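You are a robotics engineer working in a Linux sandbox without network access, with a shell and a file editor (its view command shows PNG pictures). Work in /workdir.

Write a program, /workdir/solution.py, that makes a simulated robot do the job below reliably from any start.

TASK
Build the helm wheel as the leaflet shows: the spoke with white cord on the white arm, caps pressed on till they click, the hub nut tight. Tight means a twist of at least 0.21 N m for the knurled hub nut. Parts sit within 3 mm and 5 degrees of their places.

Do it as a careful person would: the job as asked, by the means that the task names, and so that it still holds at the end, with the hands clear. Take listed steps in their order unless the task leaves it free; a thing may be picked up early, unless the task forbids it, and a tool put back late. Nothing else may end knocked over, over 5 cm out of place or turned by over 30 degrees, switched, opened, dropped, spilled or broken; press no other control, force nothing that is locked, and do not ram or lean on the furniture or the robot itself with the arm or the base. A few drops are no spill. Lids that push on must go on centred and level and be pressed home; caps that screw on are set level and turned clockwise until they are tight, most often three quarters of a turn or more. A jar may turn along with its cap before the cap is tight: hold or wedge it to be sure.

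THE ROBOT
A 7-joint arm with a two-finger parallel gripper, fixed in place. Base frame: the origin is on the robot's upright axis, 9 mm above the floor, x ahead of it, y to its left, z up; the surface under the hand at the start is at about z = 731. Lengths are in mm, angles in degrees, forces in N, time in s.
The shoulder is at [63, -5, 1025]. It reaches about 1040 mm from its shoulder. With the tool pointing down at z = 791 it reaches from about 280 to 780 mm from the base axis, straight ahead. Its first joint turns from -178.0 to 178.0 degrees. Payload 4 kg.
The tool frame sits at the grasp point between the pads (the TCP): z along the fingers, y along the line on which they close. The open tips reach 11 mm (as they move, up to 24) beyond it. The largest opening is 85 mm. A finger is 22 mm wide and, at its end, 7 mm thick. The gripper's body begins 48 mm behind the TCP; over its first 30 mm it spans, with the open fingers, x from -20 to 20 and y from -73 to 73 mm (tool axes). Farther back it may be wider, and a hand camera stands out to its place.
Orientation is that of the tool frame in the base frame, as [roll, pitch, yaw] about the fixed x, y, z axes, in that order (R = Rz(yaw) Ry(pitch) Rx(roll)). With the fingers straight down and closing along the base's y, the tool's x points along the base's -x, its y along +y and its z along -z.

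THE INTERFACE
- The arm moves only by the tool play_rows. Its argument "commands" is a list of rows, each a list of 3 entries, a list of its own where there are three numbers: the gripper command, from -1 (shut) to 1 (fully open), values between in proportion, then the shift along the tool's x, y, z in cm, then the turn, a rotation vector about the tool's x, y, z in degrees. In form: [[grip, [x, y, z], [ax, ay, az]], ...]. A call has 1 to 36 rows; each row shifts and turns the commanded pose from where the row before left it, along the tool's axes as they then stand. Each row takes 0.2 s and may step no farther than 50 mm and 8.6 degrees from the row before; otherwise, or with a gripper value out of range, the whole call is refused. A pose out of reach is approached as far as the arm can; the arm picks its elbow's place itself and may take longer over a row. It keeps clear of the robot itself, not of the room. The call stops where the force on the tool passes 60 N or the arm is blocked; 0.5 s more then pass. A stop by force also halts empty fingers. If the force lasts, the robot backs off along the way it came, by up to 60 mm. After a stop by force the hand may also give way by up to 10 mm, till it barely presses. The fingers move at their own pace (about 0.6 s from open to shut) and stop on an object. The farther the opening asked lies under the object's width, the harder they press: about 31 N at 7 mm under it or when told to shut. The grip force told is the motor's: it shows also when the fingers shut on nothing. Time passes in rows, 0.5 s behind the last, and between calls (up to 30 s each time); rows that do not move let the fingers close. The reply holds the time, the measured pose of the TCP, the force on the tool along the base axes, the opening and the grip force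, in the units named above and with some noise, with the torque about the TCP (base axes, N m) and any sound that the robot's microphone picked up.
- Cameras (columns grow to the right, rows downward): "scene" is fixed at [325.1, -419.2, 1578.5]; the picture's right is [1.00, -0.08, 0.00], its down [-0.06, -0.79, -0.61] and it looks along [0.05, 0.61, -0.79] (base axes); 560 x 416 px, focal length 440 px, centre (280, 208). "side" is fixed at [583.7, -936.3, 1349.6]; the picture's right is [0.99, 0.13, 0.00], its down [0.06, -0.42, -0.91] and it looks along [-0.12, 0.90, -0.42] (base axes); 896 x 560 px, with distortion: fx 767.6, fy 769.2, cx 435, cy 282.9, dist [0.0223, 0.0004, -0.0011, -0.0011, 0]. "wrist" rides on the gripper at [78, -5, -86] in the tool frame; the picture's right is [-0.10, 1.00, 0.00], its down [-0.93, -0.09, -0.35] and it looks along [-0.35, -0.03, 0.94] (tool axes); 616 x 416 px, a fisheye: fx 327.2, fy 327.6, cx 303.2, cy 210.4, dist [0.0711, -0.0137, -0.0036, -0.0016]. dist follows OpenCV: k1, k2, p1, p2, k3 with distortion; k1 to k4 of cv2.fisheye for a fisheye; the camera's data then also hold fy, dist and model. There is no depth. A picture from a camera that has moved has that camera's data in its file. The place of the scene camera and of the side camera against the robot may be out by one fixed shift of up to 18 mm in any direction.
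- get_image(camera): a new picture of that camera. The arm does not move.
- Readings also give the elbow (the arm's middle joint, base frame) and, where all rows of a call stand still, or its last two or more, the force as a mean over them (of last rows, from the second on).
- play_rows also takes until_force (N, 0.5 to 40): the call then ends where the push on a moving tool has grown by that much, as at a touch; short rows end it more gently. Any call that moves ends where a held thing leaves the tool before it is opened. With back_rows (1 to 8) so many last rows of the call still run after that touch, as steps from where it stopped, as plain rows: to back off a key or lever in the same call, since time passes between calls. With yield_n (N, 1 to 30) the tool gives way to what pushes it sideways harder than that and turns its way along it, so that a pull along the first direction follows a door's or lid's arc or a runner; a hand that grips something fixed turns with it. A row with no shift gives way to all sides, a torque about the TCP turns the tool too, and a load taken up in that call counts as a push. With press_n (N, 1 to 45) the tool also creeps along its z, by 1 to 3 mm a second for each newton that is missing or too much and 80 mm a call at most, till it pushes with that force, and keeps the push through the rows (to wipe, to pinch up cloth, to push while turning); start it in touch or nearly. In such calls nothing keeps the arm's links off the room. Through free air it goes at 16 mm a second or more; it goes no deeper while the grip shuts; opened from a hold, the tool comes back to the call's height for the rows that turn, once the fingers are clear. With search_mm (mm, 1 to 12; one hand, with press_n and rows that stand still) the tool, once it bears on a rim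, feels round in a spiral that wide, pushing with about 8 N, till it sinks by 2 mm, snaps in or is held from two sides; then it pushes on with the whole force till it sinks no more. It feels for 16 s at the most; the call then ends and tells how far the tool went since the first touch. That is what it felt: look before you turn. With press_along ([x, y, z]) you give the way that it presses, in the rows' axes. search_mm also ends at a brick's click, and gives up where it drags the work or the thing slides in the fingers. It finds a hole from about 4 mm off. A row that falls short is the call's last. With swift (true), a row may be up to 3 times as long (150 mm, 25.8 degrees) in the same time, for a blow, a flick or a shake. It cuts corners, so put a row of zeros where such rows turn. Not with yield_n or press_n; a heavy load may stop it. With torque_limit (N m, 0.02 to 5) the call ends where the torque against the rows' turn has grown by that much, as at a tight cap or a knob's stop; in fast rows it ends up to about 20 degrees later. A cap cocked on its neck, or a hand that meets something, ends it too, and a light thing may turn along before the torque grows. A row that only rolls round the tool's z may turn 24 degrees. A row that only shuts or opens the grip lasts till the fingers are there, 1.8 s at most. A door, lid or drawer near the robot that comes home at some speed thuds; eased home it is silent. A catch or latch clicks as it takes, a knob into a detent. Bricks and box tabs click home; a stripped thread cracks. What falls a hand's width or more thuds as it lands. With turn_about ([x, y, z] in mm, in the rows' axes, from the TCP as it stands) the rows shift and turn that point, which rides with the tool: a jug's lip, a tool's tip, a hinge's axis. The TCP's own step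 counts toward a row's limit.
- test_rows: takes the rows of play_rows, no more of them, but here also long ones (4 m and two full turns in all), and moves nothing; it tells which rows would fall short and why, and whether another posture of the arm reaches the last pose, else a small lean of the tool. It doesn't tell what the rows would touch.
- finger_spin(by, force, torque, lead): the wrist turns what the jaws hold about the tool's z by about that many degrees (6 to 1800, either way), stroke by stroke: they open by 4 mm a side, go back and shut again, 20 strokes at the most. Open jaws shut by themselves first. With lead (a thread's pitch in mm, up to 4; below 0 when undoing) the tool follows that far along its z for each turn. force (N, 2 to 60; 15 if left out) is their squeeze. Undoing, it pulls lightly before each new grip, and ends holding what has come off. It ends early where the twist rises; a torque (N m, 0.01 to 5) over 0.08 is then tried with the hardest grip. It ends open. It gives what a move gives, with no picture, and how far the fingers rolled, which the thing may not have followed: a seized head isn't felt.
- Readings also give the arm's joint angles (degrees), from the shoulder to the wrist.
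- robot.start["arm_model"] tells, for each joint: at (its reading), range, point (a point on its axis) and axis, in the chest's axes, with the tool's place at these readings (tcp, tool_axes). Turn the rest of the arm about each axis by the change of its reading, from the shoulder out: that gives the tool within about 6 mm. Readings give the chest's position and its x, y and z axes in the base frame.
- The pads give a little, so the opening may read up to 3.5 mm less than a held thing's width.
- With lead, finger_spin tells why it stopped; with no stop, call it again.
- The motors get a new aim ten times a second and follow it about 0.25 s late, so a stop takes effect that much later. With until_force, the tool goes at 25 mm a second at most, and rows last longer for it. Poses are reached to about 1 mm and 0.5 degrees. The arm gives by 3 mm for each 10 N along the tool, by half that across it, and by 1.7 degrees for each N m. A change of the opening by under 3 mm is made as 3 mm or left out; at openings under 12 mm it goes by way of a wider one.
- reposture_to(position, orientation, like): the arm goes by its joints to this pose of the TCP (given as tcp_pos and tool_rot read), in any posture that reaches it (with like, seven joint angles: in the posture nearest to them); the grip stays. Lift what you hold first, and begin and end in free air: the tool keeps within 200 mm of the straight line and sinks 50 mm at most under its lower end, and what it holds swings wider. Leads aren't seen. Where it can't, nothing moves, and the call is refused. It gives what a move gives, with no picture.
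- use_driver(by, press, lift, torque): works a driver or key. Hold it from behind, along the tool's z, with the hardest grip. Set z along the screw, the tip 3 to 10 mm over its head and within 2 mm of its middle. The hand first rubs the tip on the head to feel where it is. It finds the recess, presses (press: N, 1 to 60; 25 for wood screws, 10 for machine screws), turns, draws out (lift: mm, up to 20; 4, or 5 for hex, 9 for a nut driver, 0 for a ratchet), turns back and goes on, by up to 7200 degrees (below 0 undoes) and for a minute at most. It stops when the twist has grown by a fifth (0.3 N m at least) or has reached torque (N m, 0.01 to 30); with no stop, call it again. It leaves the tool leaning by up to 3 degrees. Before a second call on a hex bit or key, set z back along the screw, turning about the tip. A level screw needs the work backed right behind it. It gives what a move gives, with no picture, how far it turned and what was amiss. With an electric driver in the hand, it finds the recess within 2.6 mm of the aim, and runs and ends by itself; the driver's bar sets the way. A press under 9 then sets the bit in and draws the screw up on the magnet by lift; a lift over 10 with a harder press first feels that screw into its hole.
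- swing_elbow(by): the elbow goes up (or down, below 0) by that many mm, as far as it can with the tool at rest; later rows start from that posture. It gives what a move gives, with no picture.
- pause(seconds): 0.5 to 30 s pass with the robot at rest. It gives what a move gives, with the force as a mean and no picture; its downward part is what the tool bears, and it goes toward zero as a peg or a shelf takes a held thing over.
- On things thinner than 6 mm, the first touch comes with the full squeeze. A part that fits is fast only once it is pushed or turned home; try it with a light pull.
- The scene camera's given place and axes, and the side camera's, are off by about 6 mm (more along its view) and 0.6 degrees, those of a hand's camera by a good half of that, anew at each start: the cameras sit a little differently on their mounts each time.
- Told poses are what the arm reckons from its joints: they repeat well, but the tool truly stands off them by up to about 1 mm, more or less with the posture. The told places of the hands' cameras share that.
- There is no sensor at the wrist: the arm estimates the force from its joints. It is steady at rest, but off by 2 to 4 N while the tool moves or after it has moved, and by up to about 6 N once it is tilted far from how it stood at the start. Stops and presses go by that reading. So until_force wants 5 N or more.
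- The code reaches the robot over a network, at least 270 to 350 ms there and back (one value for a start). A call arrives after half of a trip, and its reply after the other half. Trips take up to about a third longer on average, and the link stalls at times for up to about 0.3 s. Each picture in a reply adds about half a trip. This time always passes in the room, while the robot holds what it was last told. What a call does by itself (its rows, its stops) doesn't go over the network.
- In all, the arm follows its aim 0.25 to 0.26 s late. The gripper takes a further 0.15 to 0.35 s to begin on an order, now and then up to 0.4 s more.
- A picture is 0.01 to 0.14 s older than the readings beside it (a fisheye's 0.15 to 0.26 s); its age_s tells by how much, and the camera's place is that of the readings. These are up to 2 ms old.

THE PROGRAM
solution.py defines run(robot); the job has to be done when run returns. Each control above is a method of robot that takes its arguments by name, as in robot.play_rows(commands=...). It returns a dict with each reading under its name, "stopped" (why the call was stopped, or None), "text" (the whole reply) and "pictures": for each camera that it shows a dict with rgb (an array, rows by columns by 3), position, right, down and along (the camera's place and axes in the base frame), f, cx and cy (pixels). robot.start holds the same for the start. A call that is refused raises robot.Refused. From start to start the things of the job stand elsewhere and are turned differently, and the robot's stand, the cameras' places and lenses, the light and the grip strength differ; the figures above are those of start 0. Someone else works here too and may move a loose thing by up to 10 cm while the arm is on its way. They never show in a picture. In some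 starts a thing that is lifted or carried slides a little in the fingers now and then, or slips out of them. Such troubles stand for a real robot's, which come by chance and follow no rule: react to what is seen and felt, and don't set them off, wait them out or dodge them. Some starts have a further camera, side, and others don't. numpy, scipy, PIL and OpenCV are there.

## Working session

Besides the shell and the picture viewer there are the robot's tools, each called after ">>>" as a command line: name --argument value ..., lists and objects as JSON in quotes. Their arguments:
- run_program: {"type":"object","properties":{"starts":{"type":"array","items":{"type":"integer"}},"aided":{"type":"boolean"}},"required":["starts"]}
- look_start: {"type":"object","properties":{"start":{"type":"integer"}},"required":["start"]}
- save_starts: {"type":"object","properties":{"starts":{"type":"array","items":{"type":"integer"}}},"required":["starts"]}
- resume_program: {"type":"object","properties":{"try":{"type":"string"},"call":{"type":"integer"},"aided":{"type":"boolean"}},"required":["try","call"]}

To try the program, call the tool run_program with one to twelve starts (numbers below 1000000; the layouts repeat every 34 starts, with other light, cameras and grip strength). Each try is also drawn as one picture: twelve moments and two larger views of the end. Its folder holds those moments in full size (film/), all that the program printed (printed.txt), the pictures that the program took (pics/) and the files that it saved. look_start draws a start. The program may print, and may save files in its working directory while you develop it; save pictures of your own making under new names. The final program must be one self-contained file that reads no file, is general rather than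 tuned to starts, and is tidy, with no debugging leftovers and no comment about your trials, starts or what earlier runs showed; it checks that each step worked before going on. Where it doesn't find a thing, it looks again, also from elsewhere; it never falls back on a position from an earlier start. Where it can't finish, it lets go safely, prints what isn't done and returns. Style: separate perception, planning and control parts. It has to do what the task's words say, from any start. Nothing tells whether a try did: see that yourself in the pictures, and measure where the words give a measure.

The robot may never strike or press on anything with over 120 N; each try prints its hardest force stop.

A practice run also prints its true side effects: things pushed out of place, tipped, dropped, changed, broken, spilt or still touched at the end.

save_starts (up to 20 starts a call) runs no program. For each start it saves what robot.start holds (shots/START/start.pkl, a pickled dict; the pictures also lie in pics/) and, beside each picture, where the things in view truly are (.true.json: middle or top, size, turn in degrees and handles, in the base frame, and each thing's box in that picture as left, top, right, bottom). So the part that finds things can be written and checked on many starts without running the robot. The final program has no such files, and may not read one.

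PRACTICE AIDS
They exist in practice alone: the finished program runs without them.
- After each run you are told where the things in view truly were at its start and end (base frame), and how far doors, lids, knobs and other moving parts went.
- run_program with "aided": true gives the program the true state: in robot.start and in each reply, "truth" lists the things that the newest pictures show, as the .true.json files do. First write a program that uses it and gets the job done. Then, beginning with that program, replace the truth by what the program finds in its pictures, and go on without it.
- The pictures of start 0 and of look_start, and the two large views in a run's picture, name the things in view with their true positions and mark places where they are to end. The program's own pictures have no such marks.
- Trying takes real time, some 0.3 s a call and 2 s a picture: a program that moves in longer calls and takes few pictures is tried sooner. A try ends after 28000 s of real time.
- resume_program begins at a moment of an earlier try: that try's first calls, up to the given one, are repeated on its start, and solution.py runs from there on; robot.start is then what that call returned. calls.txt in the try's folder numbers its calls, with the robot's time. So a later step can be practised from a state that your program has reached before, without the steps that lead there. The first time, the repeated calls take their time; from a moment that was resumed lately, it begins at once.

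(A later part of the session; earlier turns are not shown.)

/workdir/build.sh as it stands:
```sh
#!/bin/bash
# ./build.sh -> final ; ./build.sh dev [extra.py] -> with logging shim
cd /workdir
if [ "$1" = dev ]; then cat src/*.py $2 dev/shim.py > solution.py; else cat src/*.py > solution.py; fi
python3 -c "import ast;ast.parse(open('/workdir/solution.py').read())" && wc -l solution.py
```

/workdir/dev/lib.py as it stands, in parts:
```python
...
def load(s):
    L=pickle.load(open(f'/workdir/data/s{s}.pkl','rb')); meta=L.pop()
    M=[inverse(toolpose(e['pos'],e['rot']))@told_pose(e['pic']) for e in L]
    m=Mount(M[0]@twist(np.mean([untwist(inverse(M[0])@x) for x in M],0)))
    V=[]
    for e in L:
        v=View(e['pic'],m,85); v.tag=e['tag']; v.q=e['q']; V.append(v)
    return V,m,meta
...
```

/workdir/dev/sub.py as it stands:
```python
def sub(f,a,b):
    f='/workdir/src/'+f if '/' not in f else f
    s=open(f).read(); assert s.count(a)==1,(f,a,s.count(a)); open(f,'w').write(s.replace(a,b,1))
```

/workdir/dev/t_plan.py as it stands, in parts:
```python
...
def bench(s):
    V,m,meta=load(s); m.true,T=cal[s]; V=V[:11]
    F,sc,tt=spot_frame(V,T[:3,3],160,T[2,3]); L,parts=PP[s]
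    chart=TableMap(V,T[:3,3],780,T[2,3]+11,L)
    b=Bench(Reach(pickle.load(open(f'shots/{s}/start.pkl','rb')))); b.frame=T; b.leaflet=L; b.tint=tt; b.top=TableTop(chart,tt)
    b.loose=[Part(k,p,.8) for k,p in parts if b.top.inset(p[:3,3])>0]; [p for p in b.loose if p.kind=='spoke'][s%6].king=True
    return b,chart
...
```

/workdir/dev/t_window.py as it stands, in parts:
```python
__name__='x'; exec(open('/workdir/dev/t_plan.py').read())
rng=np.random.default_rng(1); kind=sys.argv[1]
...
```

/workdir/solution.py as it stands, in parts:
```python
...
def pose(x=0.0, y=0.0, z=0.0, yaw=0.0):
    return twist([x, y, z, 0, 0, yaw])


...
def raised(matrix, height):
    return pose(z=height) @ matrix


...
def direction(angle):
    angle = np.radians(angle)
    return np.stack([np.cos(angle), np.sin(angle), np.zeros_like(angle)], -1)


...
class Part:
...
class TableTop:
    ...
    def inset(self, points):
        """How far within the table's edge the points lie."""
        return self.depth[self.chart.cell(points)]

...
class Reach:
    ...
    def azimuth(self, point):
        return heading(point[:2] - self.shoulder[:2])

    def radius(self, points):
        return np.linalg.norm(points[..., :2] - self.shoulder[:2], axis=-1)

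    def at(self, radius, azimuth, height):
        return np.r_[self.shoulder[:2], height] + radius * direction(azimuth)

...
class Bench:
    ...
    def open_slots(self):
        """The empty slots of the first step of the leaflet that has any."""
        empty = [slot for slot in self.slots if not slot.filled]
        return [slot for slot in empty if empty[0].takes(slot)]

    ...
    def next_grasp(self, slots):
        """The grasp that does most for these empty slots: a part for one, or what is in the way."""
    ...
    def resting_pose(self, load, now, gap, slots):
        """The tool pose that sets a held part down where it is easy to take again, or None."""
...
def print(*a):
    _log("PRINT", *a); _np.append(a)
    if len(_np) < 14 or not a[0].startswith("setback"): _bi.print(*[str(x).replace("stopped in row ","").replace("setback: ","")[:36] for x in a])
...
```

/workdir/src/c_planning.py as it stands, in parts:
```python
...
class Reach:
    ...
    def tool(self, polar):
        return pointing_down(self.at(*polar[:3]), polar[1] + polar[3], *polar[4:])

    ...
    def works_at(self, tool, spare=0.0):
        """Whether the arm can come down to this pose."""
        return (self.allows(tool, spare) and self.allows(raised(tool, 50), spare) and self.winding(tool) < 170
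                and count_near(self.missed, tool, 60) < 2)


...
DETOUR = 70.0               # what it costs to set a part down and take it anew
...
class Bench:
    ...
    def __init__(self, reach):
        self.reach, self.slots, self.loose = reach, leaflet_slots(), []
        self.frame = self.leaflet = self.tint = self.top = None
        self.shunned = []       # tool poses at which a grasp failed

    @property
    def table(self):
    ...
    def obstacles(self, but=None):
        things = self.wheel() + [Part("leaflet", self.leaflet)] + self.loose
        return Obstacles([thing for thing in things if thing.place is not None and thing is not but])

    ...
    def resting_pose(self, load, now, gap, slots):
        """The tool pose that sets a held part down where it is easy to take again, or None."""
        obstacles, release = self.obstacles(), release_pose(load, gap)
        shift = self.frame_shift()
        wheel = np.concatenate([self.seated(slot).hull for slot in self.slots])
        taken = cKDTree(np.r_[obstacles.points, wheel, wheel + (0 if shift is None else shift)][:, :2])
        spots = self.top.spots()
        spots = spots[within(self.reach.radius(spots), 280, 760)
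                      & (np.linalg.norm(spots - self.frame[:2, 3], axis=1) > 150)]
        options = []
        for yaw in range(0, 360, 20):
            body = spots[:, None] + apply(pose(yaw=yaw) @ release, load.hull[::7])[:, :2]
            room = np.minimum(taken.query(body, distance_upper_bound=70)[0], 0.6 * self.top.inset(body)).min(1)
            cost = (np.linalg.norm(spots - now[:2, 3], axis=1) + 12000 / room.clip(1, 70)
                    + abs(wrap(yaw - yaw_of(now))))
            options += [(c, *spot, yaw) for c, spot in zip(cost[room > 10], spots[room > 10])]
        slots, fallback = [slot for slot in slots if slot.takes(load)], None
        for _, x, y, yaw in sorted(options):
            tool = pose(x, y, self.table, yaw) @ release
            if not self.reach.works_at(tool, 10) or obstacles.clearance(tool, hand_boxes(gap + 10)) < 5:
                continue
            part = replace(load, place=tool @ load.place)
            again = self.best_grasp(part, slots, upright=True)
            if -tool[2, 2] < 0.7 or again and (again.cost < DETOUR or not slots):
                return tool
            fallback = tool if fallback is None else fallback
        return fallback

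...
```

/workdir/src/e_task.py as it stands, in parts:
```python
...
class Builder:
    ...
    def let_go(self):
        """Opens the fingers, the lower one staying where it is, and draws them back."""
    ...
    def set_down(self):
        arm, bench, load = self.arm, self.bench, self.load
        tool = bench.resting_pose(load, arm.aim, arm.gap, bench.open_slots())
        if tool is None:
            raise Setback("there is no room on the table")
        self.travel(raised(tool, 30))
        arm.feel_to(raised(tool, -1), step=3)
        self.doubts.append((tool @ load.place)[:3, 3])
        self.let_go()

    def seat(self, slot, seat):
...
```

```bash
cd /workdir && cat src/b2_survey.py src/b3_close.py; cat dev/shim.py
```

```text
CELL = 2.0      # mm for each cell of a map


def tints(colours):
    """Redness and yellowness, which light and shade leave alone."""
    return -np.diff(np.log(colours + 8), axis=-1)


class TableMap:
    """The tints of a square of the table from above, each cell from the views most over it."""

    def __init__(self, views, middle, half, height, leaflet=None):
        self.corner = np.asarray(middle[:2]) - half
        x, y = np.meshgrid(*(start + np.arange(0, 2 * half, CELL) for start in self.corner))
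        self.points = np.stack([x, y, np.full_like(x, height)], -1)
        total, weights = np.zeros(x.shape + (2,)), np.zeros(x.shape)
        for view in views:
            shown = view.shows(self.points)
            if leaflet is not None:
                coarse = self.points[::3, ::3]
                behind = hidden_by(SHAPES["leaflet"], leaflet, coarse.reshape(-1, 3), view.eye)
                behind = ndimage.binary_dilation(behind.reshape(coarse.shape[:2]))
                shown &= ~behind.repeat(3, 0).repeat(3, 1)[:len(x), :len(x)]
            slant = np.hypot(x - view.eye[0], y - view.eye[1]) / (view.eye[2] - height)
            weight = shown * (np.exp(-(slant / 0.32) ** 2) + 1e-12)
            total += weight[..., None] * tints(view.colours(view.project(self.points)))
            weights += weight
        self.seen = weights > 0
        self.tint = (total / np.maximum(weights, 1e-30)[..., None]).astype(np.float32)

    def cell(self, points):
        index = np.rint((np.asarray(points)[..., :2] - self.corner) / CELL).astype(int)
        index = np.clip(index, 0, len(self.seen) - 1)
        return index[..., 1], index[..., 0]

    def against(self, table_tint):
        """How much redder and yellower than the table each cell is."""
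        return np.moveaxis((self.tint - table_tint) * self.seen[..., None], -1, 0)

    def bare(self, table_tint):
        """The cells that show the bare table."""
        smooth = [cv2.GaussianBlur(layer, None, 1.0) for layer in self.against(table_tint)]
        return self.seen & (np.hypot(*smooth) < 0.06)

    def under(self, things, margin):
        """The cells that these things cover."""
        clear = np.ones(self.seen.shape, np.uint8)
        for thing in things:
            clear[self.cell(thing.hull)] = 0
        return cv2.distanceTransform(clear, cv2.DIST_L2, 5) * CELL < margin


class TableTop:
    """The table's extent: the hull of the largest stretch of bare table on a map."""

    def __init__(self, chart, table_tint):
        patches, _ = ndimage.label(ndimage.binary_opening(chart.bare(table_tint), iterations=3))
        largest = patches == np.bincount(patches[patches > 0]).argmax()
        top = np.zeros(largest.shape, np.uint8)
        cv2.fillConvexPoly(top, cv2.convexHull(cv2.findNonZero(largest.astype(np.uint8))), 1)
        self.chart, self.depth = chart, cv2.distanceTransform(top, cv2.DIST_L2, 5) * CELL

    def inset(self, points):
        """How far within the table's edge the points lie."""
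        return self.depth[self.chart.cell(points)]

    def spots(self):
        return self.chart.points[::7, ::7, :2][self.depth[::7, ::7] > 30]


def stencil(inner, border, reach, yaw):
    """A filter that gives the mean within a footprint less the mean round it."""
    x, y = np.meshgrid(*[np.arange(-reach, reach + 1, CELL)] * 2)
    points = apply(pose(yaw=-yaw), np.stack([x, y, np.zeros_like(x)], -1))
    inner, border = inner(points), border(points)
    return (inner / inner.sum() - border / border.sum()).astype(np.float32)


def part_stencil(kind, yaw):
    height = WOOD_THICK / 2 if kind in WOODEN else 1.0

    def solid(points):
        return SHAPES[kind].inside(points + height * UP)

    def inner(points):
        return solid(points) & ~((kind == "spoke") & within(points[..., 0], CORD[0] - 3, CORD[1] + 3))

    def border(points):
        return within(ndimage.distance_transform_edt(~solid(points)) * CELL, 3, 10)

    return stencil(inner, border, {"spoke": 110, "rim": 72, "plate": 58}.get(kind, 28), yaw)


def best_response(layer, stencils):
    """For each cell the best answer of the stencils, and the yaw of the one that gave it."""
    best, turn = np.full(layer.shape, -1.0, np.float32), np.zeros(layer.shape)
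    for yaw, kernel in stencils:
        score = cv2.filter2D(layer.astype(np.float32), -1, kernel, borderType=cv2.BORDER_CONSTANT)
        turn[score > best] = yaw
        best = np.maximum(best, score)
    return best, turn


def spot_frame(views, middle, half, table):
    """The wheel frame's rough pose, how sure that is, and the table's tint between its arms."""
    chart = TableMap(views, middle, half, table + BASE_THICK)
    if not chart.seen.any():
        return pose(), 0.0, np.zeros(2)
    warmth = chart.tint.sum(-1)
    warmth[~chart.seen] = np.median(warmth[chart.seen])
    reach = 146
    radius = np.hypot(*np.meshgrid(*[np.arange(-reach, reach + 1, CELL)] * 2))
    pattern = np.select([radius < 46, radius < 109, radius < 133], [1, 0.12, 1], 0)
    padded = np.pad(warmth, len(radius) // 2, mode="edge")
    score = cv2.matchTemplate(padded, pattern.astype(np.float32), cv2.TM_CCOEFF_NORMED)
    score *= cv2.blur(chart.seen.astype(np.float32), radius.shape) > 0.7
    best = np.unravel_index(score.argmax(), score.shape)
    centre, angles = chart.points[best], np.arange(360.0)
    rings = chart.cell(centre + np.arange(60, 100, CELL)[:, None, None] * direction(angles))
    table_tint = np.median(chart.tint[rings], (0, 1))
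    around = ndimage.gaussian_filter1d(warmth[rings].mean(0), 3, mode="wrap")
    white = sum(np.roll(around, turn) for turn in range(60, 360, 60)) - around
    return pose(*centre[:2], table, angles[white.argmax()]), float(score[best]), table_tint


def spot_leaflet(views, middle, table_tint):
    """The leaflet's pose, by the straight edge where its paper meets the table; or None."""
    chart, half = TableMap(views, middle, 640, middle[2] + 3), SHEET_WIDTH / 2
    pale = chart.seen & ~chart.bare(table_tint) & (np.minimum(*chart.against(table_tint)) < 0)
    on_table = TableTop(chart, table_tint).depth > 12
    paper = np.where(on_table, ndimage.binary_fill_holes(pale & on_table), 0.5)

    def inner(p):
        return (abs(p[..., 0]) < half) & within(p[..., 1], 0, 60)

    def border(p):
        beside = within(abs(p[..., 0]) - half - 0.5 * np.maximum(p[..., 1], 0), 5, 70)
        return ((abs(p[..., 0]) < half) & within(p[..., 1], -30, 0)) | (beside & within(p[..., 1], 0, 70))

    score, turn = best_response(paper, ((yaw, stencil(inner, border, 330, yaw)) for yaw in range(0, 360, 3)))
    best = np.unravel_index(score.argmax(), score.shape)
    place = pose(*chart.points[best][:2], middle[2], turn[best])
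    for search in ((30, 12, 0, 0, 0, 3), (15, 5, 0, 0, 0, 1)):
        place = fit_shape(SHAPES["leaflet"], place, nearest_views(views, place, 6), (10, 10, 0, 0, 0, 3), search).place
    return place if score[best] > 0.5 else None


def nearest_views(views, place, count):
    point = place[:3, 3]
    showing = [view for view in views if view.shows(point[None])[0]]
    return sorted(showing, key=lambda view: np.linalg.norm(view.eye[:2] - point[:2]))[:count]


def likeness(kind, red, yellow):
    """From 0 to 1, how much a tint, taken against the table's, is that of a part's material."""
    excess = red - 0.04 if kind in WOODEN else yellow - 0.4 * np.maximum(red, 0) - 0.03
    return np.clip(excess / 0.14, 0, 1)


def sure_likeness(kind, red, yellow):
    """The same, but telling wood and brass from each other as well as from the table."""
    brass = np.clip((yellow - 1.4 * red) / 0.06, 0, 1)
    return likeness(kind, red, yellow) * (1 - brass if kind in WOODEN else brass)


def spoke_marks(place, views):
    """How dark a spoke's two holes are, and how much paler than its wood its handle is."""
    def mean_colour(view, xs, ys, z):
        points = apply(place, [[(x, y, z) for x in xs for y in ys]])
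        return view.colours(view.project(points)).mean((0, 1)) if view.shows(points).all() else None

    holes, cords = [], []
    for view in views:
        for x in (0, INNER_PIN_CIRCLE - PIN_CIRCLE):
            hole = mean_colour(view, (x - 1.5, x + 1.5), (-1.5, 1.5), WOOD_THICK - 1)
            block = mean_colour(view, (x - 7, x + 7), (-5, 0, 5), WOOD_THICK)
            if hole is not None and block is not None:
                holes.append(np.log((block[0] + 8) / (hole[0] + 8)))
        handle = mean_colour(view, np.linspace(CORD[0] + 4, CORD[1] - 4, 9), (-2, 0, 2), 15)
        neck = mean_colour(view, np.linspace(-55, -35, 9), (-2, 0, 2), 15)
        if handle is not None and neck is not None:
            cords.append(np.log((handle[1:].sum() + 16) / (neck[1:].sum() + 16)))
    return float(np.mean(holes or [0])), float(np.median(cords or [0]))


def spoke_at(fit, views):
    """The spoke that a fit found; one that shows no holes lies on its side."""
    holes, cord = spoke_marks(fit.place, views)
    place = fit.place if holes > 0.2 else fit.place @ tipped_over("spoke", 90, 0)
    return Part("spoke", place, fit.quality, king=cord > 0.4)


def settle(kind, guess, views, search=4.0, screens=()):
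    """Fits a part that keeps its height and tilt."""
    part = Part(kind, guess)
    footing = pose(*part.body.mean(0)[:2], part.hull[:, 2].min())
    rest = inverse(footing) @ guess
    turn = 3.0 if kind in WOODEN else 15.0 * within(part.tilt, 20, 160)
    fit = fit_shape(Shape().joined(SHAPES[kind], rest), footing, views, (5, 5, 0, 0, 0, turn),
                    (search, search, 0, 0, 0, turn * (kind in WOODEN)), screens)
    return replace(fit, place=fit.place @ rest)


def tipped_over(kind, roll, pitch):
    """A part's pose after tipping over on the spot."""
    turned = twist([0, 0, 0, roll, pitch, 0]) @ pose(z=-SHAPES[kind].top / 2)
    return raised(turned, -apply(turned, SHAPES[kind].points)[:, 2].min())


def most_upright(kind, place):
    """Of the poses in which a part has the same outline as in this one, the most upright."""
    turns = {"spoke": [(90, 0), (180, 0), (270, 0)], "rim": [(0, 180)]}.get(kind, [])
    places = [place] + [place @ tipped_over(kind, *turn) for turn in turns]
    return max(places, key=lambda other: other[2, 2])


def other_rests(kind):
    """The poses of a cap or the nut on its side, on its shoulder and on its dome."""
    leaning = [pose(z=-sag, yaw=yaw) @ tipped_over(kind, 0, tilt)
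               for tilt, sag in ((90, 0), (127, 1.6)) for yaw in range(0, 360, 30)]
    return leaning + [tipped_over(kind, 0, 180)]


def credit(kind, fit, views):
    """A fit's quality; less if it has a cap or the nut tipped over though no view shows the dark bore."""
    part, bore = Part(kind, fit.place), apply(fit.place, [1.2 * direction(np.arange(0, 360, 45.0))])

    def shows_bore(view):
        hole, metal = (np.median(view.colours(view.project(points))[..., 0]) + 8
                       for points in (bore, part.body[None, :200]))
        return angle_between(view.eye - bore[0, 0], -fit.place[:3, 2]) < 82 and hole < 0.55 * metal

    return fit.quality - 0.13 * (kind in DOMED and part.tipped and not any(map(shows_bore, views)))


def identify(kind, spot, views, screens, close):
    """The part at a spot of a map; close views also tell whether a round one has tipped."""
    fit = settle(kind, spot, views, 5, screens)
    if kind == "spoke":
        turned = settle(kind, spot @ pose(-18, yaw=180), views, 7, screens)
        return spoke_at(max(fit, turned, key=lambda f: f.quality + spoke_marks(f.place, views)[0]), views)
    if kind in DOMED and close and fit.quality > 0.3:
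        other = max((settle(kind, fit.place @ rest, views, 3, screens) for rest in other_rests(kind)),
                    key=lambda f: credit(kind, f, views))
        fit = other if credit(kind, other, views) > fit.quality + 0.03 else fit
    return Part(kind, fit.place, fit.quality)


def spot_parts(kind, views, chart, bench, close):
    """The parts of one kind that lie on the table and are not yet known; the surest first."""
    wooden, free, screens, sureness = kind in WOODEN, bench.free_cells(chart, 7), bench.screens(), {}
    stencils = ((yaw, part_stencil(kind, yaw)) for yaw in (range(0, 360, 4) if wooden else [0]))
    score, turn = best_response(likeness(kind, *chart.against(bench.tint)) * free, stencils)
    score *= free
    while score.max() > 0.5:
        best = np.unravel_index(score.argmax(), score.shape)
        spot = pose(*chart.points[best][:2], bench.table, turn[best])
        part = identify(kind, spot, nearest_views(views, spot, 4 if close else 3), screens, close)
        if part.score * score[best] > 0.48 and part.score > (0.7 if wooden else 0.58):
            sureness[part] = part.score * score[best]
            score *= ~chart.under([part], 7)
        cv2.circle(score, (int(best[1]), int(best[0])), 10 if wooden else 4, 0.0, -1)
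    return sorted(sureness, key=sureness.get, reverse=True)


def stray_patches(kind, chart, bench):
    """The middles of the unexplained patches of a map that have a part's tint, the largest first."""
    patches, count = ndimage.label((likeness(kind, *chart.against(bench.tint)) > 0.6) & bench.free_cells(chart, 14))
    cells = sorted((chart.points[patches == k + 1] for k in range(count)), key=len, reverse=True)
    return [patch.mean(0) for patch in cells if len(patch) * CELL ** 2 > 80]


class Traces:
    """Where, over the table, the views show a part's material that no known thing explains.

    This finds a part that has fallen on something, at whatever height and tilt it lies.
    """

    VOXEL, SIZE = 3.0, (130, 130, 29)

    def __init__(self, kind, views, point, bench):
        self.kind, self.views, self.screens = kind, views, bench.screens()
        self.corner = np.r_[point[:2] - self.VOXEL * self.SIZE[0] / 2, bench.table]
        self.points = self.corner + self.VOXEL * np.moveaxis(np.indices(self.SIZE), 0, -1)
        *signs, seen = sum(self.unexplained(view, point, bench) for view in views)
        self.material, self.edges = signs / np.maximum(seen, 2)
        self.ground = np.full(self.SIZE[:2], bench.table)
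        solid = np.concatenate([thing.body for thing in bench.wheel() + bench.loose])
        np.maximum.at(self.ground, self.voxel(solid)[:2], solid[:, 2])

    def unexplained(self, view, point, bench):
        """For each voxel: whether a view's tint speaks for the part or against it, its edges, and if it shows."""
        chart = TableMap([view], point, 330, bench.table, bench.leaflet)

        def behind(points):
            rays = points - view.eye
            return chart.cell(view.eye + rays * (bench.table - view.eye[2]) / rays[..., 2:])

        def shadow(points):
            mask = np.zeros(chart.seen.shape, bool)
            mask[behind(points)] = True
            return ndimage.binary_dilation(mask, np.ones((3, 3))) & chart.seen

        frame, *parts = bench.wheel() + bench.loose
        alike, unlike = shadow(frame.body[BODIES["frame"][:, 2] > PIN_TOP]), np.zeros(chart.seen.shape, bool)
< truncated lines 308-310 >
...k] = same, not same
        tint, bare_frame = chart.against(bench.tint), shadow(frame.body) & ~alike & ~unlike
        sure = sure_likeness(self.kind, *tint)
        unlike |= bare_frame & (sure[bare_frame].sum() < 0.3 * bare_frame.sum())
        votes = np.select([unlike, alike | bare_frame], [sure, 0], likeness(self.kind, *tint) + sure - 1)
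        levels = np.log(view.colours(view.project(chart.points)) + 15)
        change = np.linalg.norm(np.concatenate(np.gradient(levels, axis=(0, 1)), -1), axis=-1)
        edges = np.clip(change / 0.15 - 0.3, 0, 1)
        edges[shadow(apply(bench.frame, outline(*self.screens[0], view)[0]))] *= 0.4
        seen, cells = chart.seen & (bench.top.inset(chart.points) > 0), behind(self.points)
        return np.array([(layer * seen)[cells] for layer in (votes, edges, 1)])

    def voxel(self, points):
        index = np.rint((points - self.corner) / self.VOXEL).astype(int).clip(0, np.array(self.SIZE) - 1)
        return index[..., 0], index[..., 1], index[..., 2]

    def rate(self, places):
        """How far each pose must rise to clear the known things; then its material and its worth."""
        edges = SHAPES[self.kind].edges
        edges = edges[edges[:, 2, 2] > 0.9, 0][::2]
        body, edges = (points @ places[:, :3, :3].swapaxes(1, 2) + places[:, None, :3, 3]
                       for points in (BODIES[self.kind][:120], edges))
        rise = np.sort(self.ground[self.voxel(body)[:2]] - body[..., 2], axis=1)[:, -4].clip(0)
        body, edges = (points + rise[:, None, None] * UP for points in (body, edges))
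        material = self.material[self.voxel(body)].mean(1)
        sharpness = 0 if self.kind in DOMED else self.edges[self.voxel(edges)].mean(1)
        height = body[..., 2].mean(1) + body[..., 2].max(1) - 2 * self.corner[2]
        return rise, material, material + sharpness - height / 180

    def seeds(self, chance, count):
        """Poses at random that pass through the unexplained material, most of them fairly level."""
        weight = self.material.clip(0.01).ravel() ** 4
        spots = chance.choice(self.points.reshape(-1, 3), count, p=weight / weight.sum())
        tilts = chance.normal(0, (12, 12, 0), (count, 3))
        tilts[:, 0] += chance.choice([0, 0, 0, 0, 90, -90], count) * (self.kind == "rim")
        return (twist(np.c_[spots, np.outer(chance.uniform(-180, 180, count), UP)]) @ twist(np.c_[0 * spots, tilts])
                @ twist(np.c_[-chance.choice(BODIES[self.kind], count), 0 * tilts]))

    def guesses(self):
        """The few poses that suit the traces best, found by a random climb."""
        chance, body = np.random.default_rng(0), BODIES[self.kind]
        places = self.seeds(chance, 20000)
        places, worths = places[np.argsort(-self.rate(places)[2])[:300]], np.full(300, -9.0)
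        for spread in np.geomspace(4, 0.5, 300):
            tried = places @ twist(chance.normal(0, spread, (len(places), 6)))
            rise, _, worth = self.rate(tried)
            tried[:, 2, 3] += rise
            better = worth > worths
            places[better], worths[better] = tried[better], worth[better]
        marks, kept = body[:30] if self.kind in WOODEN else body.mean(0), []
        for place in places[np.argsort(-worths)[:np.sum(worths > worths.max() - 0.3)]]:
            if all(abs(apply(place, marks) - apply(other, marks)).max() > 12 for other in kept):
                kept.append(place)
        return kept[:4]

    def fits_near(self, guess):
        """Fits at any height and tilt, from starts round a guess."""
        shape, turn = SHAPES[self.kind], 6 * (self.kind in WOODEN)
        starts, searches = [guess], [(9, 6, 9, 14, 8, turn), (4, 3, 4, 8, 4, turn / 2)]
        if self.kind in WOODEN:
            ends = [pose(), pose(-18, yaw=180)] if self.kind == "spoke" else [pose()]
            starts = [guess @ end @ twist([0, 0, WOOD_THICK / 2, roll, 0, 0]) @ pose(z=-WOOD_THICK / 2)
                      for end in ends for roll in (-28, 0, 28)]
        elif self.kind in DOMED:
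            footing = pose(*Part(self.kind, guess).body.mean(0) - shape.top / 2 * UP)
            starts += [footing @ rest for rest in [pose()] + other_rests(self.kind)]
            searches = [(5, 5, 5, 0, 0, 0)]
        for place in starts:
            for search in searches:
                fit = fit_shape(shape, place, self.views, (5, 5, 5, 10, 10, turn), search, self.screens)
                place = fit.place
            yield fit

    def find(self, hints):
        """The part that left the traces, or None; `hints` are further poses near which it may lie."""
        fits = [fit for guess in self.guesses() + hints for fit in self.fits_near(guess)]
        rise, material, _ = self.rate(np.array([fit.place for fit in fits]))
        quality = np.array([credit(self.kind, fit, self.views) for fit in fits])
        worth = (quality + material / 3) * (quality > 0.68) * (rise < 4)
        worth *= (material > (0.55 if self.kind == "cap" else 0.08)) | (quality > 0.85) & (self.kind == "nut")
        if not worth.any():
            return None
        fit = fits[worth.argmax()]
        fit.place = most_upright(self.kind, fit.place)
        return spoke_at(fit, self.views) if self.kind == "spoke" else Part(self.kind, fit.place, fit.quality)


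def height_in_slot(slot, views, bench):
    """How far over its seat the views show a part on this slot's pins, or None if they show none."""
    shape, seat, screens = SHAPES[slot.kind], bench.seated(slot).place, bench.screens(but=slot)
    tilt, turn = 2 * (slot.kind not in DOMED), 0.7 * (slot.kind in WOODEN)
    fits = [fit_shape(shape, raised(seat, height), views, (0.5, 0.5, 4, tilt, tilt, turn), (0, 0, 4, 0, 0, 0), screens)
            for height in ((0, 6, 12) if slot.kind == "nut" else [0])]
    fit = max(fits, key=lambda fit: fit.quality)
    part = Part(slot.kind, fit.place)
    if fit.quality < {"cap": 0.4, "spoke": 0.55}.get(slot.kind, 0.65) or part.tilt > 4:
        return None
    if slot.kind == "cap":
        beside = settle("cap", seat, views, 14, screens)
        if (share_of_material(part, views, bench.tint) < 0.38
                or beside.quality > fit.quality + 0.05 and apart(beside.place[:, 3], seat[:, 3]) > 9):
            return None
    return fit.place[2, 3] - seat[2, 3]


def share_of_material(part, views, table_tint):
    """How much of a part's place shows its material."""
    points = part.body[:200]
    tint = np.concatenate([tints(view.colours(view.project(points[None])))[0, view.shows(points)] for view in views])
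    return sure_likeness(part.kind, *(tint - table_tint).T).sum() / max(len(tint), 1)


def wheel_has_moved(views, bench):
    """Whether the views take in the wheel's place and do not show it there."""
    fit = fit_shape(bench.wheel_shape(), bench.frame, views, (2, 2, 1, 0, 0, 1))
    return fit.count > 150 and fit.quality < 0.5


def calibrate(mount, views, sightings, frame):
    """Sets the camera's true mount from the frame's poses in the camera; returns the frame's pose."""
    def misfit(guess):
        back, camera = inverse(frame @ pose(*guess[6:])), mount.told @ twist(guess[:6])
        errors = [untwist(back @ view.tool @ camera @ sighting) / [0.3, 0.3, 0.3, 0.1, 0.1, 0.1]
                  for view, sighting in zip(views, sightings)]
        return np.concatenate(errors + [guess[:6] / [3, 3, 4, 0.3, 0.3, 0.3]])

    found = least_squares(misfit, np.zeros(10), loss="soft_l1", f_scale=2).x
    mount.true = mount.told @ twist(found[:6])
    return frame @ pose(*found[6:])


def fit_held(kind, guess, view):
    """Fits a part between the fingers: as it was taken or, if that shows, slid and turned on the pads."""
    wooden = kind in WOODEN
    lengthwise = np.array([1, 0, 0, 0, 0, -np.degrees(1 / PIN_CIRCLE) * (kind == "rim")])

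    def best(pitches, leeway, search):
        fits = [fit_shape(SHAPES[kind], guess @ twist(slide * lengthwise) @ twist([0, 0, 0, 0, pitch, 0]),
                          [view], leeway, search) for slide in (0, -4, 4, -8, 8) for pitch in pitches]
        return max(fits, key=lambda fit: fit.quality - 0.003 * abs(untwist(inverse(guess) @ fit.place)).sum())

    kept = best([0], (2, 0.5, 0.2, 0, 0.2, 0.8 * wooden), (2, 0, 0, 0, 0, 0))
    needed = kept.quality + (0.06 if wooden else 0.12)
    if needed > 0.97 or kind in DOMED:
        return kept
    slid = best([0, -6, 6], (2, 0.5, 3, 0, 4, 0.8 * wooden), (2, 0, 4, 0, 3, 0))
    return slid if slid.quality > needed else kept


# ---- development shim ----
import time as _time, pickle as _pickle, traceback as _tb, builtins as _bi
np.set_printoptions(precision=2, suppress=True, linewidth=200)
_out = open('out.txt', 'w'); _rec = []; _N = dict(call=0, pic=0); _t0 = _time.time()
def _log(*a): _out.write(' '.join(map(str, a)) + '\n'); _out.flush()
_np = []
def print(*a):
    _log("PRINT", *a); _np.append(a)
    if len(_np) < 14 or not a[0].startswith("setback"): _bi.print(*[str(x).replace("stopped in row ","").replace("setback: ","")[:36] for x in a])
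def print_debug(*a): _log('   DBG', *a)
class _Spy:
    def __init__(s, r): s._r = r; s.start = r.start; s.Refused = r.Refused
    def __getattr__(s, name):
        def f(**k):
            r = getattr(s._r, name)(**k); _N['call'] += 1
            if name == 'get_image':
                _N['pic'] += 1; _log('#%d' % _N['call'], 'PIC', _N['pic'])
                if r.get('truth'): _rec.append(dict(tag='truth', pic=_N['pic'], truth=r['truth']))
                return r
            o = {a: b for a, b in k.items() if a not in ('commands', 'seconds')}
            if 'commands' in k: c = k['commands']; o['n'] = len(c); o['g'] = round((c[0][0] + 1) * 42.5); o['d'] = np.round(10 * np.sum([x[1] for x in c], 0), 1).tolist()
            t = ' ; '.join(l for l in r['text'].split('\n') if not l.startswith(('chest', 'joints allow', 'elbow')))
            for a, b in (('time_s: ', 't'), ('tcp_pos: ', ''), ('tool_rot: ', ''), ('ft_force: ', 'F'), ('moment: ', 'M'), ('finger_gap: ', 'gap'), ('grasp_force: ', 'gf'), ('joint angles: ', 'q'), (', ', ' '), (' ; ', ' ')): t = t.replace(a, b)
            _log('#%d' % _N['call'], name, ' '.join('%s=%s' % x for x in o.items()).replace(', ', ' '), '|', t, '| STOP ' + str(r['stopped']) if r.get('stopped') else '')
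            return r
        return f
_vi = View.__init__
def _view_init(s, *a, **k): _vi(s, *a, **k); s.n = _N['pic']; _rec.append(dict(tag='view', pic=s.n, gap=s.gap))
View.__init__ = _view_init
_fs = fit_shape
def fit_shape(shape, guess, views, leeway, search=None, screens=()):
    t = _time.time(); f = _fs(shape, guess, views, leeway, search, screens)
    if _inside: _lastq.append(f.quality); return f
    return _note(f, t, shape, guess, views, leeway, search, screens)
_inside = []; _st = settle
def settle(kind, guess, views, search=4.0, screens=()):
    t = _time.time(); _inside.append(1); f = _st(kind, guess, views, search, screens); _inside.pop()
    return _note(f, t, SHAPES[kind], guess, views, None, search, screens) if len(views) == 1 else f
_fh = fit_held
def fit_held(kind, guess, view):
    t = _time.time(); _inside.append(1); f = _fh(kind, guess, view); _inside.pop()
    return _note(f, t, SHAPES[kind], guess, [view], None, None, ())
_hs = height_in_slot; _lastq = []
def height_in_slot(slot, views, bench):
    _inside.append(1); _lastq.clear(); h = _hs(slot, views, bench); _inside.pop()
    _log('   height', slot.name, 'pics', views[0].n, len(views), 'q %.2f' % max(_lastq), h if h is None else round(h, 1)); return h
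_tf = Traces.find
def _find(s, hints):
    t = _time.time(); _inside.append(1); _lastq.clear(); p = _tf(s, hints); _inside.pop()
    _log('   traces', s.kind, 'pics', s.views[0].n, _desc(p), p and untwist(p.place), 'maxq %.2f' % max(_lastq), '%.0fs' % (_time.time() - t))
    if p: _note(Fit(p.place, p.score, 0), t, SHAPES[s.kind], p.place, s.views, None, None, ())
    return p
Traces.find = _find
def _note(f, t, shape, guess, views, leeway, search, screens):
    nm = lambda x: next((k for k, v in SHAPES.items() if v is x), 'wheel')
    if len(views) == 1: _log('   fit', nm(shape), 'pic', views[0].n, 'q %.2f n %d' % (f.quality, f.count), untwist(inverse(guess) @ f.place), '%.1fs' % (_time.time() - t))
    if views: _rec.append(dict(tag='fit', shape=nm(shape), guess=guess, place=f.place, q=f.quality, pics=[v.n for v in views], gaps=[v.gap for v in views], told=views[0].mount.told, true=views[0].mount.true, leeway=leeway, search=search, screens=[(nm(a), b) for a, b in screens], filled=[s.filled for s in _B[0].bench.slots]))
    return f
def _desc(x):
    if isinstance(x, Slot): return x.name
    if isinstance(x, Grasp): return 'grasp(%s -> %s cost=%.0f open=%.0f polar=%s)' % (_desc(x.part), _desc(x.slot), x.cost, x.opening, _B[0].reach.polar(x.tool).round())
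    if isinstance(x, Part): return '%s%s@%.0f,%.0f/%.0f s%.2f' % (x.kind, '*' * x.king + ('!%.0f' % np.degrees(np.arccos(x.place[2, 2].clip(-1, 1))) if x.place[2, 2] < .999 else ''), *x.place[:2, 3], yaw_of(x.place), x.score)
    if isinstance(x, np.ndarray) and x.shape == (4, 4): return str(untwist(x))
    return str(x)[:60] if isinstance(x, (int, float, str, bool, np.ndarray, np.generic)) or x is None else type(x).__name__
def _wrap(name):
    g = getattr(Builder, name)
    def f(s, *a, **k):
        if name not in ('advance', 'fetch'): _log('==', name, *map(_desc, a), '(%.0fs)' % (_time.time() - _t0))
        try: r = g(s, *a, **k)
        except Setback as e: _log('== SETBACK in', name, e); raise
        if name in ('survey', 'look_around'): _log('   loose', len(s.bench.loose), *map(_desc, s.bench.loose))
        if name in ('lower_into', 'fetch'): _log('   ->', name, r)
        if name == 'inspect': _log('   -> inspect', [x.name for x in r])
        if name == 'calibrate_on': _log('   mount', untwist(inverse(s.arm.mount.told) @ s.arm.mount.true), 'frame', _desc(s.bench.frame))
        if name in ('survey', 'look_around', 'advance', 'back_off', 'inspect'):
            _rec.append(dict(tag='bench', call=_N['call'], pic=_N['pic'], frame=s.bench.frame, leaflet=s.bench.leaflet, tint=s.bench.tint, loose=[dict(vars(p)) for p in s.bench.loose], filled=[x.filled for x in s.bench.slots], told=s.arm.mount.told, true=s.arm.mount.true))
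            _pickle.dump(_rec, open('rec.pkl', 'wb'))
        return r
    setattr(Builder, name, f)
for _n in list(vars(Builder)):
    if callable(vars(Builder)[_n]) and not _n.startswith('_') and _n not in ('travel', 'overview', 'overview_of', 'fit_wheel', 'close_views', 'take_inventory', 'check_load', 'shows_seated'): _wrap(_n)
_B = []; _bi0 = Builder.__init__
def _binit(s, r): _B.append(s); _bi0(s, r)
Builder.__init__ = _binit
_run = run
def run(robot):
    try: _run(_Spy(robot))
    except Exception: _log(_tb.format_exc()); _bi.print(_tb.format_exc()[-600:])
    _pickle.dump(_rec, open('rec.pkl', 'wb')); _log('END %.0fs' % (_time.time() - _t0), _N)
```

```bash
cd /workdir && cp -r src old/src_v6 && cat dev/t_plan.py && grep -n -E '^== (pick|set_down|seat|look_around)|loose' runs/018_start54/out.txt | tail -70 | cut -c1-200 | head -30
```

```text
exec(open('/workdir/dev/lib.py').read())
import os
cal=pickle.load(open('data/cal.pkl','rb')); PP=pickle.load(open('data/parts.pkl','rb')); ims=[]
def bench(s):
    V,m,meta=load(s); m.true,T=cal[s]; V=V[:11]
    F,sc,tt=spot_frame(V,T[:3,3],160,T[2,3]); L,parts=PP[s]
    chart=TableMap(V,T[:3,3],780,T[2,3]+11,L)
    b=Bench(Reach(pickle.load(open(f'shots/{s}/start.pkl','rb')))); b.frame=T; b.leaflet=L; b.tint=tt; b.top=TableTop(chart,tt)
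    b.loose=[Part(k,p,.8) for k,p in parts if b.top.inset(p[:3,3])>0]; [p for p in b.loose if p.kind=='spoke'][s%6].king=True
    return b,chart
if __name__=='__main__':
  for s in [int(a) for a in sys.argv[1:]] or [0,1,3,4,8,9,12,13,14,21,22,31]:
    b,chart=bench(s); T=b.frame
    im=np.dstack([(b.top.depth>0)*200+55]*3).astype(np.uint8)
    for p in b.loose+b.wheel()+[Part('leaflet',b.leaflet)]: im[chart.under([p],4)]=(90,90,90)
    now=pointing_down(T[:3,3]+[0,0,300],b.reach.azimuth(T[:3,3])); out=[]; t0=time.time(); tmax=0
    out.append('vp'+''.join(str(len(list(b.viewpoints(p.place[:3,3])))) for p in b.loose+b.wheel()))
    def go(goal,gap,load):
        global now
        r=b.route(now,b.reach.polar(now)[3],goal,gap,load)
        if r is None: out.append('NOROUTE')
        elif load:
            c=np.array([chart.cell(t[:3,3])[::-1] for t in [now]+r]).astype(np.int32); cv2.polylines(im,[c],False,{'spoke':(0,0,255),'rim':(255,0,0)}.get(load.kind,(0,160,0)),2)
            h=max(t[2,3] for t in r)-max(now[2,3],goal[2,3])
            if h>1: out.append('+%d'%h)
        now=goal
    for it in range(50):
            empty=b.open_slots()
            if not empty: break
            t1=time.time(); sh=b.frame_shift()
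            if sh is not None and not b.swept_by(sh):
                go(raised(b.poke_pose(apply(b.frame,30*UP),12),45),30,None); b.frame=pose(*sh)@b.frame; out.append('SHIFT%d'%np.linalg.norm(sh)); continue
            g=b.next_grasp(empty) if sh is None else b.easiest_of(b.swept_by(sh))
            if g is None: out.append('NOGRASP '+empty[0].name); break
            go(g.tool@pose(z=-45),g.opening,None); now=raised(g.tool,30); b.loose.remove(g.part); ld=replace(g.part,place=g.held)
            pl=b.reach.polar(g.tool); out.append('%s%d'%(g.part.kind[0],g.cost)+('(p%d r%d)'%(pl[4],pl[5]) if abs(pl[4:]).max()>1 else ''))
            if g.slot:
                go(raised(b.frame@g.seat@inverse(g.held),g.slot.rise+10),g.width,ld); g.slot.filled=True
                if g.slot.kind=='cap': now=raised(now,20); go(raised(b.poke_pose(apply(b.seated(g.slot).place,14*UP),0),25),22,None)
            else:
                t=b.resting_pose(ld,now,g.width,empty)
                if t is None: out.append('NOROOM'); break
                out.append('DOWN'); go(raised(t,30),g.width,ld); b.loose.append(replace(ld,place=t@ld.place))
                for v in b.viewpoints(t[:3,3]): go(v,85,None)
            now=raised(now,10); tmax=max(tmax,time.time()-t1)
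    print(s,'%.0fs max %.0f'%(time.time()-t0,tmax),' '.join(out),flush=True)
    im=cv2.resize(im[60:-60,60:-60],None,fx=.6,fy=.6,interpolation=cv2.INTER_AREA); cv2.putText(im,str(s),(5,18),0,.6,(0,0,255),2); ims.append(im)
  sheet(ims,3)
685:== look_around [540.43 202.46 757.22] (1362s)
698:   loose 4 plate@590,-17/0 s0.96 nut@856,225/0 s0.87 cap@698,384/0 s0.98 cap!127@542,201/-116 s0.95
699:== pick grasp(cap@698,384/0 s0.98 -> cap 4 cost=28 open=24 polar=[743.  31. 774.  59.  16.  -0.]) (1381s)
708:== seat cap 4 [-121.    0.   24.    0.    0.   30.] (1391s)
737:== pick grasp(cap!127@542,201/-116 s0.95 -> None cost=44 open=30 polar=[530.  23. 772.  41. -40.  -0.]) (1459s)
747:== set_down (1470s)
756:== look_around [551.95 209.62 759.59] (1491s)
770:   loose 3 plate@590,-17/0 s0.96 nut@856,225/0 s0.87 cap@552,206/-0 s0.78
771:== pick grasp(cap@552,206/-0 s0.78 -> cap 2 cost=12 open=30 polar=[533.  23. 772.   7.   0.  -0.]) (1511s)
780:== seat cap 2 [  60.5   104.79   24.     -0.     -0.   -150.  ] (1521s)
808:== pick grasp(plate@590,-17/0 s0.96 -> hub plate cost=8 open=43 polar=[531.  -2. 776.   2.   0.   0.]) (1588s)
817:== seat hub plate [ 0.  0. 24.  0.  0. 90.] (1599s)
838:== pick grasp(nut@856,225/0 s0.87 -> None cost=98 open=46 polar=[825.  16. 774.  -1.  24.   0.]) (1630s)
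848:== set_down (1641s)
856:== look_around [748.54 171.1  745.91] (1655s)
869:   loose 1 nut@750,171/-0 s0.83
870:== pick grasp(nut@750,171/-0 s0.83 -> None cost=83 open=46 polar=[710.  14. 773.   1.   8.   0.]) (1671s)
880:== set_down (1680s)
888:== look_around [748.54 171.1  745.91] (1691s)
901:   loose 1 nut@751,171/-0 s0.81
902:== pick grasp(nut@751,171/-0 s0.81 -> None cost=83 open=46 polar=[711.  14. 773.   1.   8.  -0.]) (1706s)
912:== set_down (1715s)
920:== look_around [748.54 171.1  745.91] (1726s)
933:   loose 1 nut@750,172/0 s0.80
934:== pick grasp(nut@750,172/0 s0.80 -> None cost=84 open=46 polar=[710.  14. 773.   1.   8.   0.]) (1742s)
944:== set_down (1750s)
952:== look_around [748.54 171.1  745.91] (1761s)
965:   loose 1 nut@750,172/0 s0.82
966:== pick grasp(nut@750,172/0 s0.82 -> None cost=83 open=46 polar=[710.  14. 773.   1.   8.   0.]) (1778s)
976:== set_down (1787s)
```

```bash
cd /workdir && cat > tmp/e.py <<'EOF'
exec(open('/workdir/dev/sub.py').read())
sub('src/c_planning.py','''        self.shunned = []       # tool poses at which a grasp failed
''','''        self.shunned = []       # tool poses at which a grasp failed
        self.rests = []         # points at which parts were set down
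''')
sub('src/c_planning.py','''        """The tool pose that sets a held part down where it is easy to take again, or None."""''',
'''        """The tool pose that sets a held part down on a fresh spot where it is easy to take again, or None."""''')
sub('src/c_planning.py','''        taken = cKDTree(np.r_[obstacles.points, wheel, wheel + (0 if shift is None else shift)][:, :2])
''','''        shifted = wheel if shift is None else wheel + shift
        taken = cKDTree(np.vstack([obstacles.points, wheel, shifted, *self.rests[-3:]])[:, :2])
''')
sub('src/c_planning.py','''            if -tool[2, 2] < 0.7 or again and (again.cost < DETOUR or not slots):
''','''            handy = again and self.reach.works_at(again.tool, 18) and (again.cost < DETOUR or not slots)
            if handy or -tool[2, 2] < 0.7:
''')
sub('src/e_task.py','''        self.doubts.append((tool @ load.place)[:3, 3])
        self.let_go()
''','''        bench.rests.append((tool @ load.place)[:3, 3])
        self.doubts.append(bench.rests[-1])
        self.let_go()
''')
EOF
python3 tmp/e.py && ./build.sh dev && timeout 560 python3 dev/t_plan.py 0 1 3 4 8 9 12 13
```

```text
2261 solution.py
0 40s max 5 vp444444444444444444444 SHIFT14 s10 +39 s8 s8 s12 s20(p7 r0) s84(p23 r13) r12 r13 +7 r14 r16 +7 r14 +7 r45 +7 c6 c6 c9 c11 c9 c11 p10 n84(p8 r0) DOWN n10
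1 32s max 4 vp444444444444444444444 r77 DOWN s13 s7 s9 s12 s15 c77 DOWN s29(p-15 r0) +39 r13 +7 r14 +8 r14 r14 +7 r12 +7 r39(p24 r0) +7 c6 c8 c7 c10 c10 c14 p11 n11
3 36s max 5 vp444444444444444444444 s77 DOWN SHIFT34 s10 s8 s9 s11 s14 s31(p16 r0) r11 r12 r14 +7 r15 r14 +22 r77(p31 r0) +7 c5 c8 c10 c7 c10 c12 p18(p8 r0) n11
4 39s max 7 vp444444444444444444444 s76 DOWN SHIFT30 s11 s6 s9 s12 s12 s108(p31 r0) DOWN s19 r11 r13 r13 +7 r15 r14 +7 r23(p8 r0) +7 c5 c7 c8 c10 c10 c12 p10 n10
8 33s max 5 vp444444444444444444444 s13 s8 s13 s13 c75 DOWN s8 s76 DOWN s13 r12 r13 r14 +7 r13 +7 r19(p8 r0) +7 r43(p0 r-7) c6 c6 c9 c9 c11 c19(p8 r0) p44(p31 r0) n10
9 30s max 5 vp444444444444444444444 SHIFT74 s12 s8 s12 s13 s35(p0 r-7) s43(p-8 r-7) r11 +7 r13 r14 r12 +7 r14 +7 r15 +7 c7 c6 c9 c8 c10 c11 p11 n11
12 38s max 8 vp444444444444444444444 s78 DOWN s10 s10 s11 s11 s13 s15 r11 r13 +7 r14 +7 r13 +7 r15 +7 r22(p8 r0) +7 c6 c9 c7 c11 c9 c11 p18(p8 r0) n11
13 32s max 4 vp444444444444444444444 s9 s8 s13 s14 s38 r76 DOWN s51(p32 r0) r11 r12 +7 r14 +7 r14 +8 r14 +7 r56(p40 r0) +7 c5 c7 c8 c10 c10 c20(p8 r0) p10 n10
```

```bash
cd /workdir && cat > tmp/t.py <<'EOF'
__name__='x'
exec(open('/workdir/dev/t_plan.py').read())
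for s in (0,3,8,12,13):
    b,chart=bench(s)
    for sl in b.slots[:-1]: sl.filled=True
    az=b.reach.azimuth(b.frame[:3,3])
    for r,da in ((825,-20),(800,25),(760,0),(230,40)):
        p=b.reach.at(r,az+da,b.table)
        if b.top.inset(p)<20: continue
        b.loose=[Part('nut',pose(*p))]; b.rests=[]
        o=[]
        for k in range(3):
            g=b.next_grasp(b.open_slots())
            if g is None: o.append('none'); break
            if g.slot: o.append('ok'); break
            b.loose=[]; ld=replace(g.part,place=g.held); t0=time.time()
            t=b.resting_pose(ld,raised(g.tool,30),g.width,b.open_slots()); b.rests.append((t@ld.place)[:3,3])
            b.loose=[replace(ld,place=pose(*3*direction(az+da))@t@ld.place)]; o.append('%d (%.0fs)'%(b.reach.radius(b.rests[-1]),time.time()-t0))
        print(s,r,da,o)
EOF
timeout 500 python3 tmp/t.py; ./build.sh; cat > tmp/unused.py <<'EOF'
import ast,collections,re
src=open('/workdir/solution.py').read(); t=ast.parse(src)
defs=[]
for n in ast.walk(t):
    if isinstance(n,(ast.FunctionDef,ast.ClassDef)): defs.append(n.name)
    if isinstance(n,ast.Name) and isinstance(n.ctx,ast.Store): defs.append(n.id)
    if isinstance(n,ast.Attribute) and isinstance(n.ctx,ast.Store): defs.append(n.attr)
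    if isinstance(n,ast.alias): defs.append(n.asname or n.name)
loads=set()
for n in ast.walk(t):
    if isinstance(n,ast.Name) and isinstance(n.ctx,ast.Load): loads.add(n.id)
    if isinstance(n,ast.Attribute) and isinstance(n.ctx,ast.Load): loads.add(n.attr)
print('unused',sorted(set(defs)-loads))
for f in ast.walk(t):
    if isinstance(f,ast.FunctionDef):
        ld={n.id for n in ast.walk(f) if isinstance(n,ast.Name) and isinstance(n.ctx,ast.Load)}
        st={n.id for n in ast.walk(f) if isinstance(n,ast.Name) and isinstance(n.ctx,ast.Store)}|{a.arg for a in f.args.args}
        u=st-ld-{'_','self'}
        if u: print(f.name,u)
print('maxlen',max(map(len,src.split('\n'))), re.findall(r'.*(?:open\(|pickle|truth|debug|trial|TODO).*',src))
EOF
python3 tmp/unused.py
```

```text
0 825 -20 ['none']
0 800 25 ['697 (7s)', 'ok']
0 760 0 ['none']
3 825 -20 ['none']
3 800 25 ['696 (5s)', 'ok']
3 760 0 ['none']
8 825 -20 ['693 (4s)', 'ok']
8 800 25 ['695 (6s)', 'ok']
8 760 0 ['none']
12 825 -20 ['none']
12 800 25 ['694 (7s)', 'ok']
12 760 0 ['none']
13 825 -20 ['none']
13 800 25 ['697 (3s)', 'ok']
13 760 0 ['none']
2170 solution.py
unused ['_', '__init__', 'run']
maxlen 119 []
```

```bash
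cd /workdir; ./build.sh; tail -5 solution.py
```

```text
2170 solution.py

def run(robot):
    builder = Builder(robot)
    builder.build()
    builder.finish()
```

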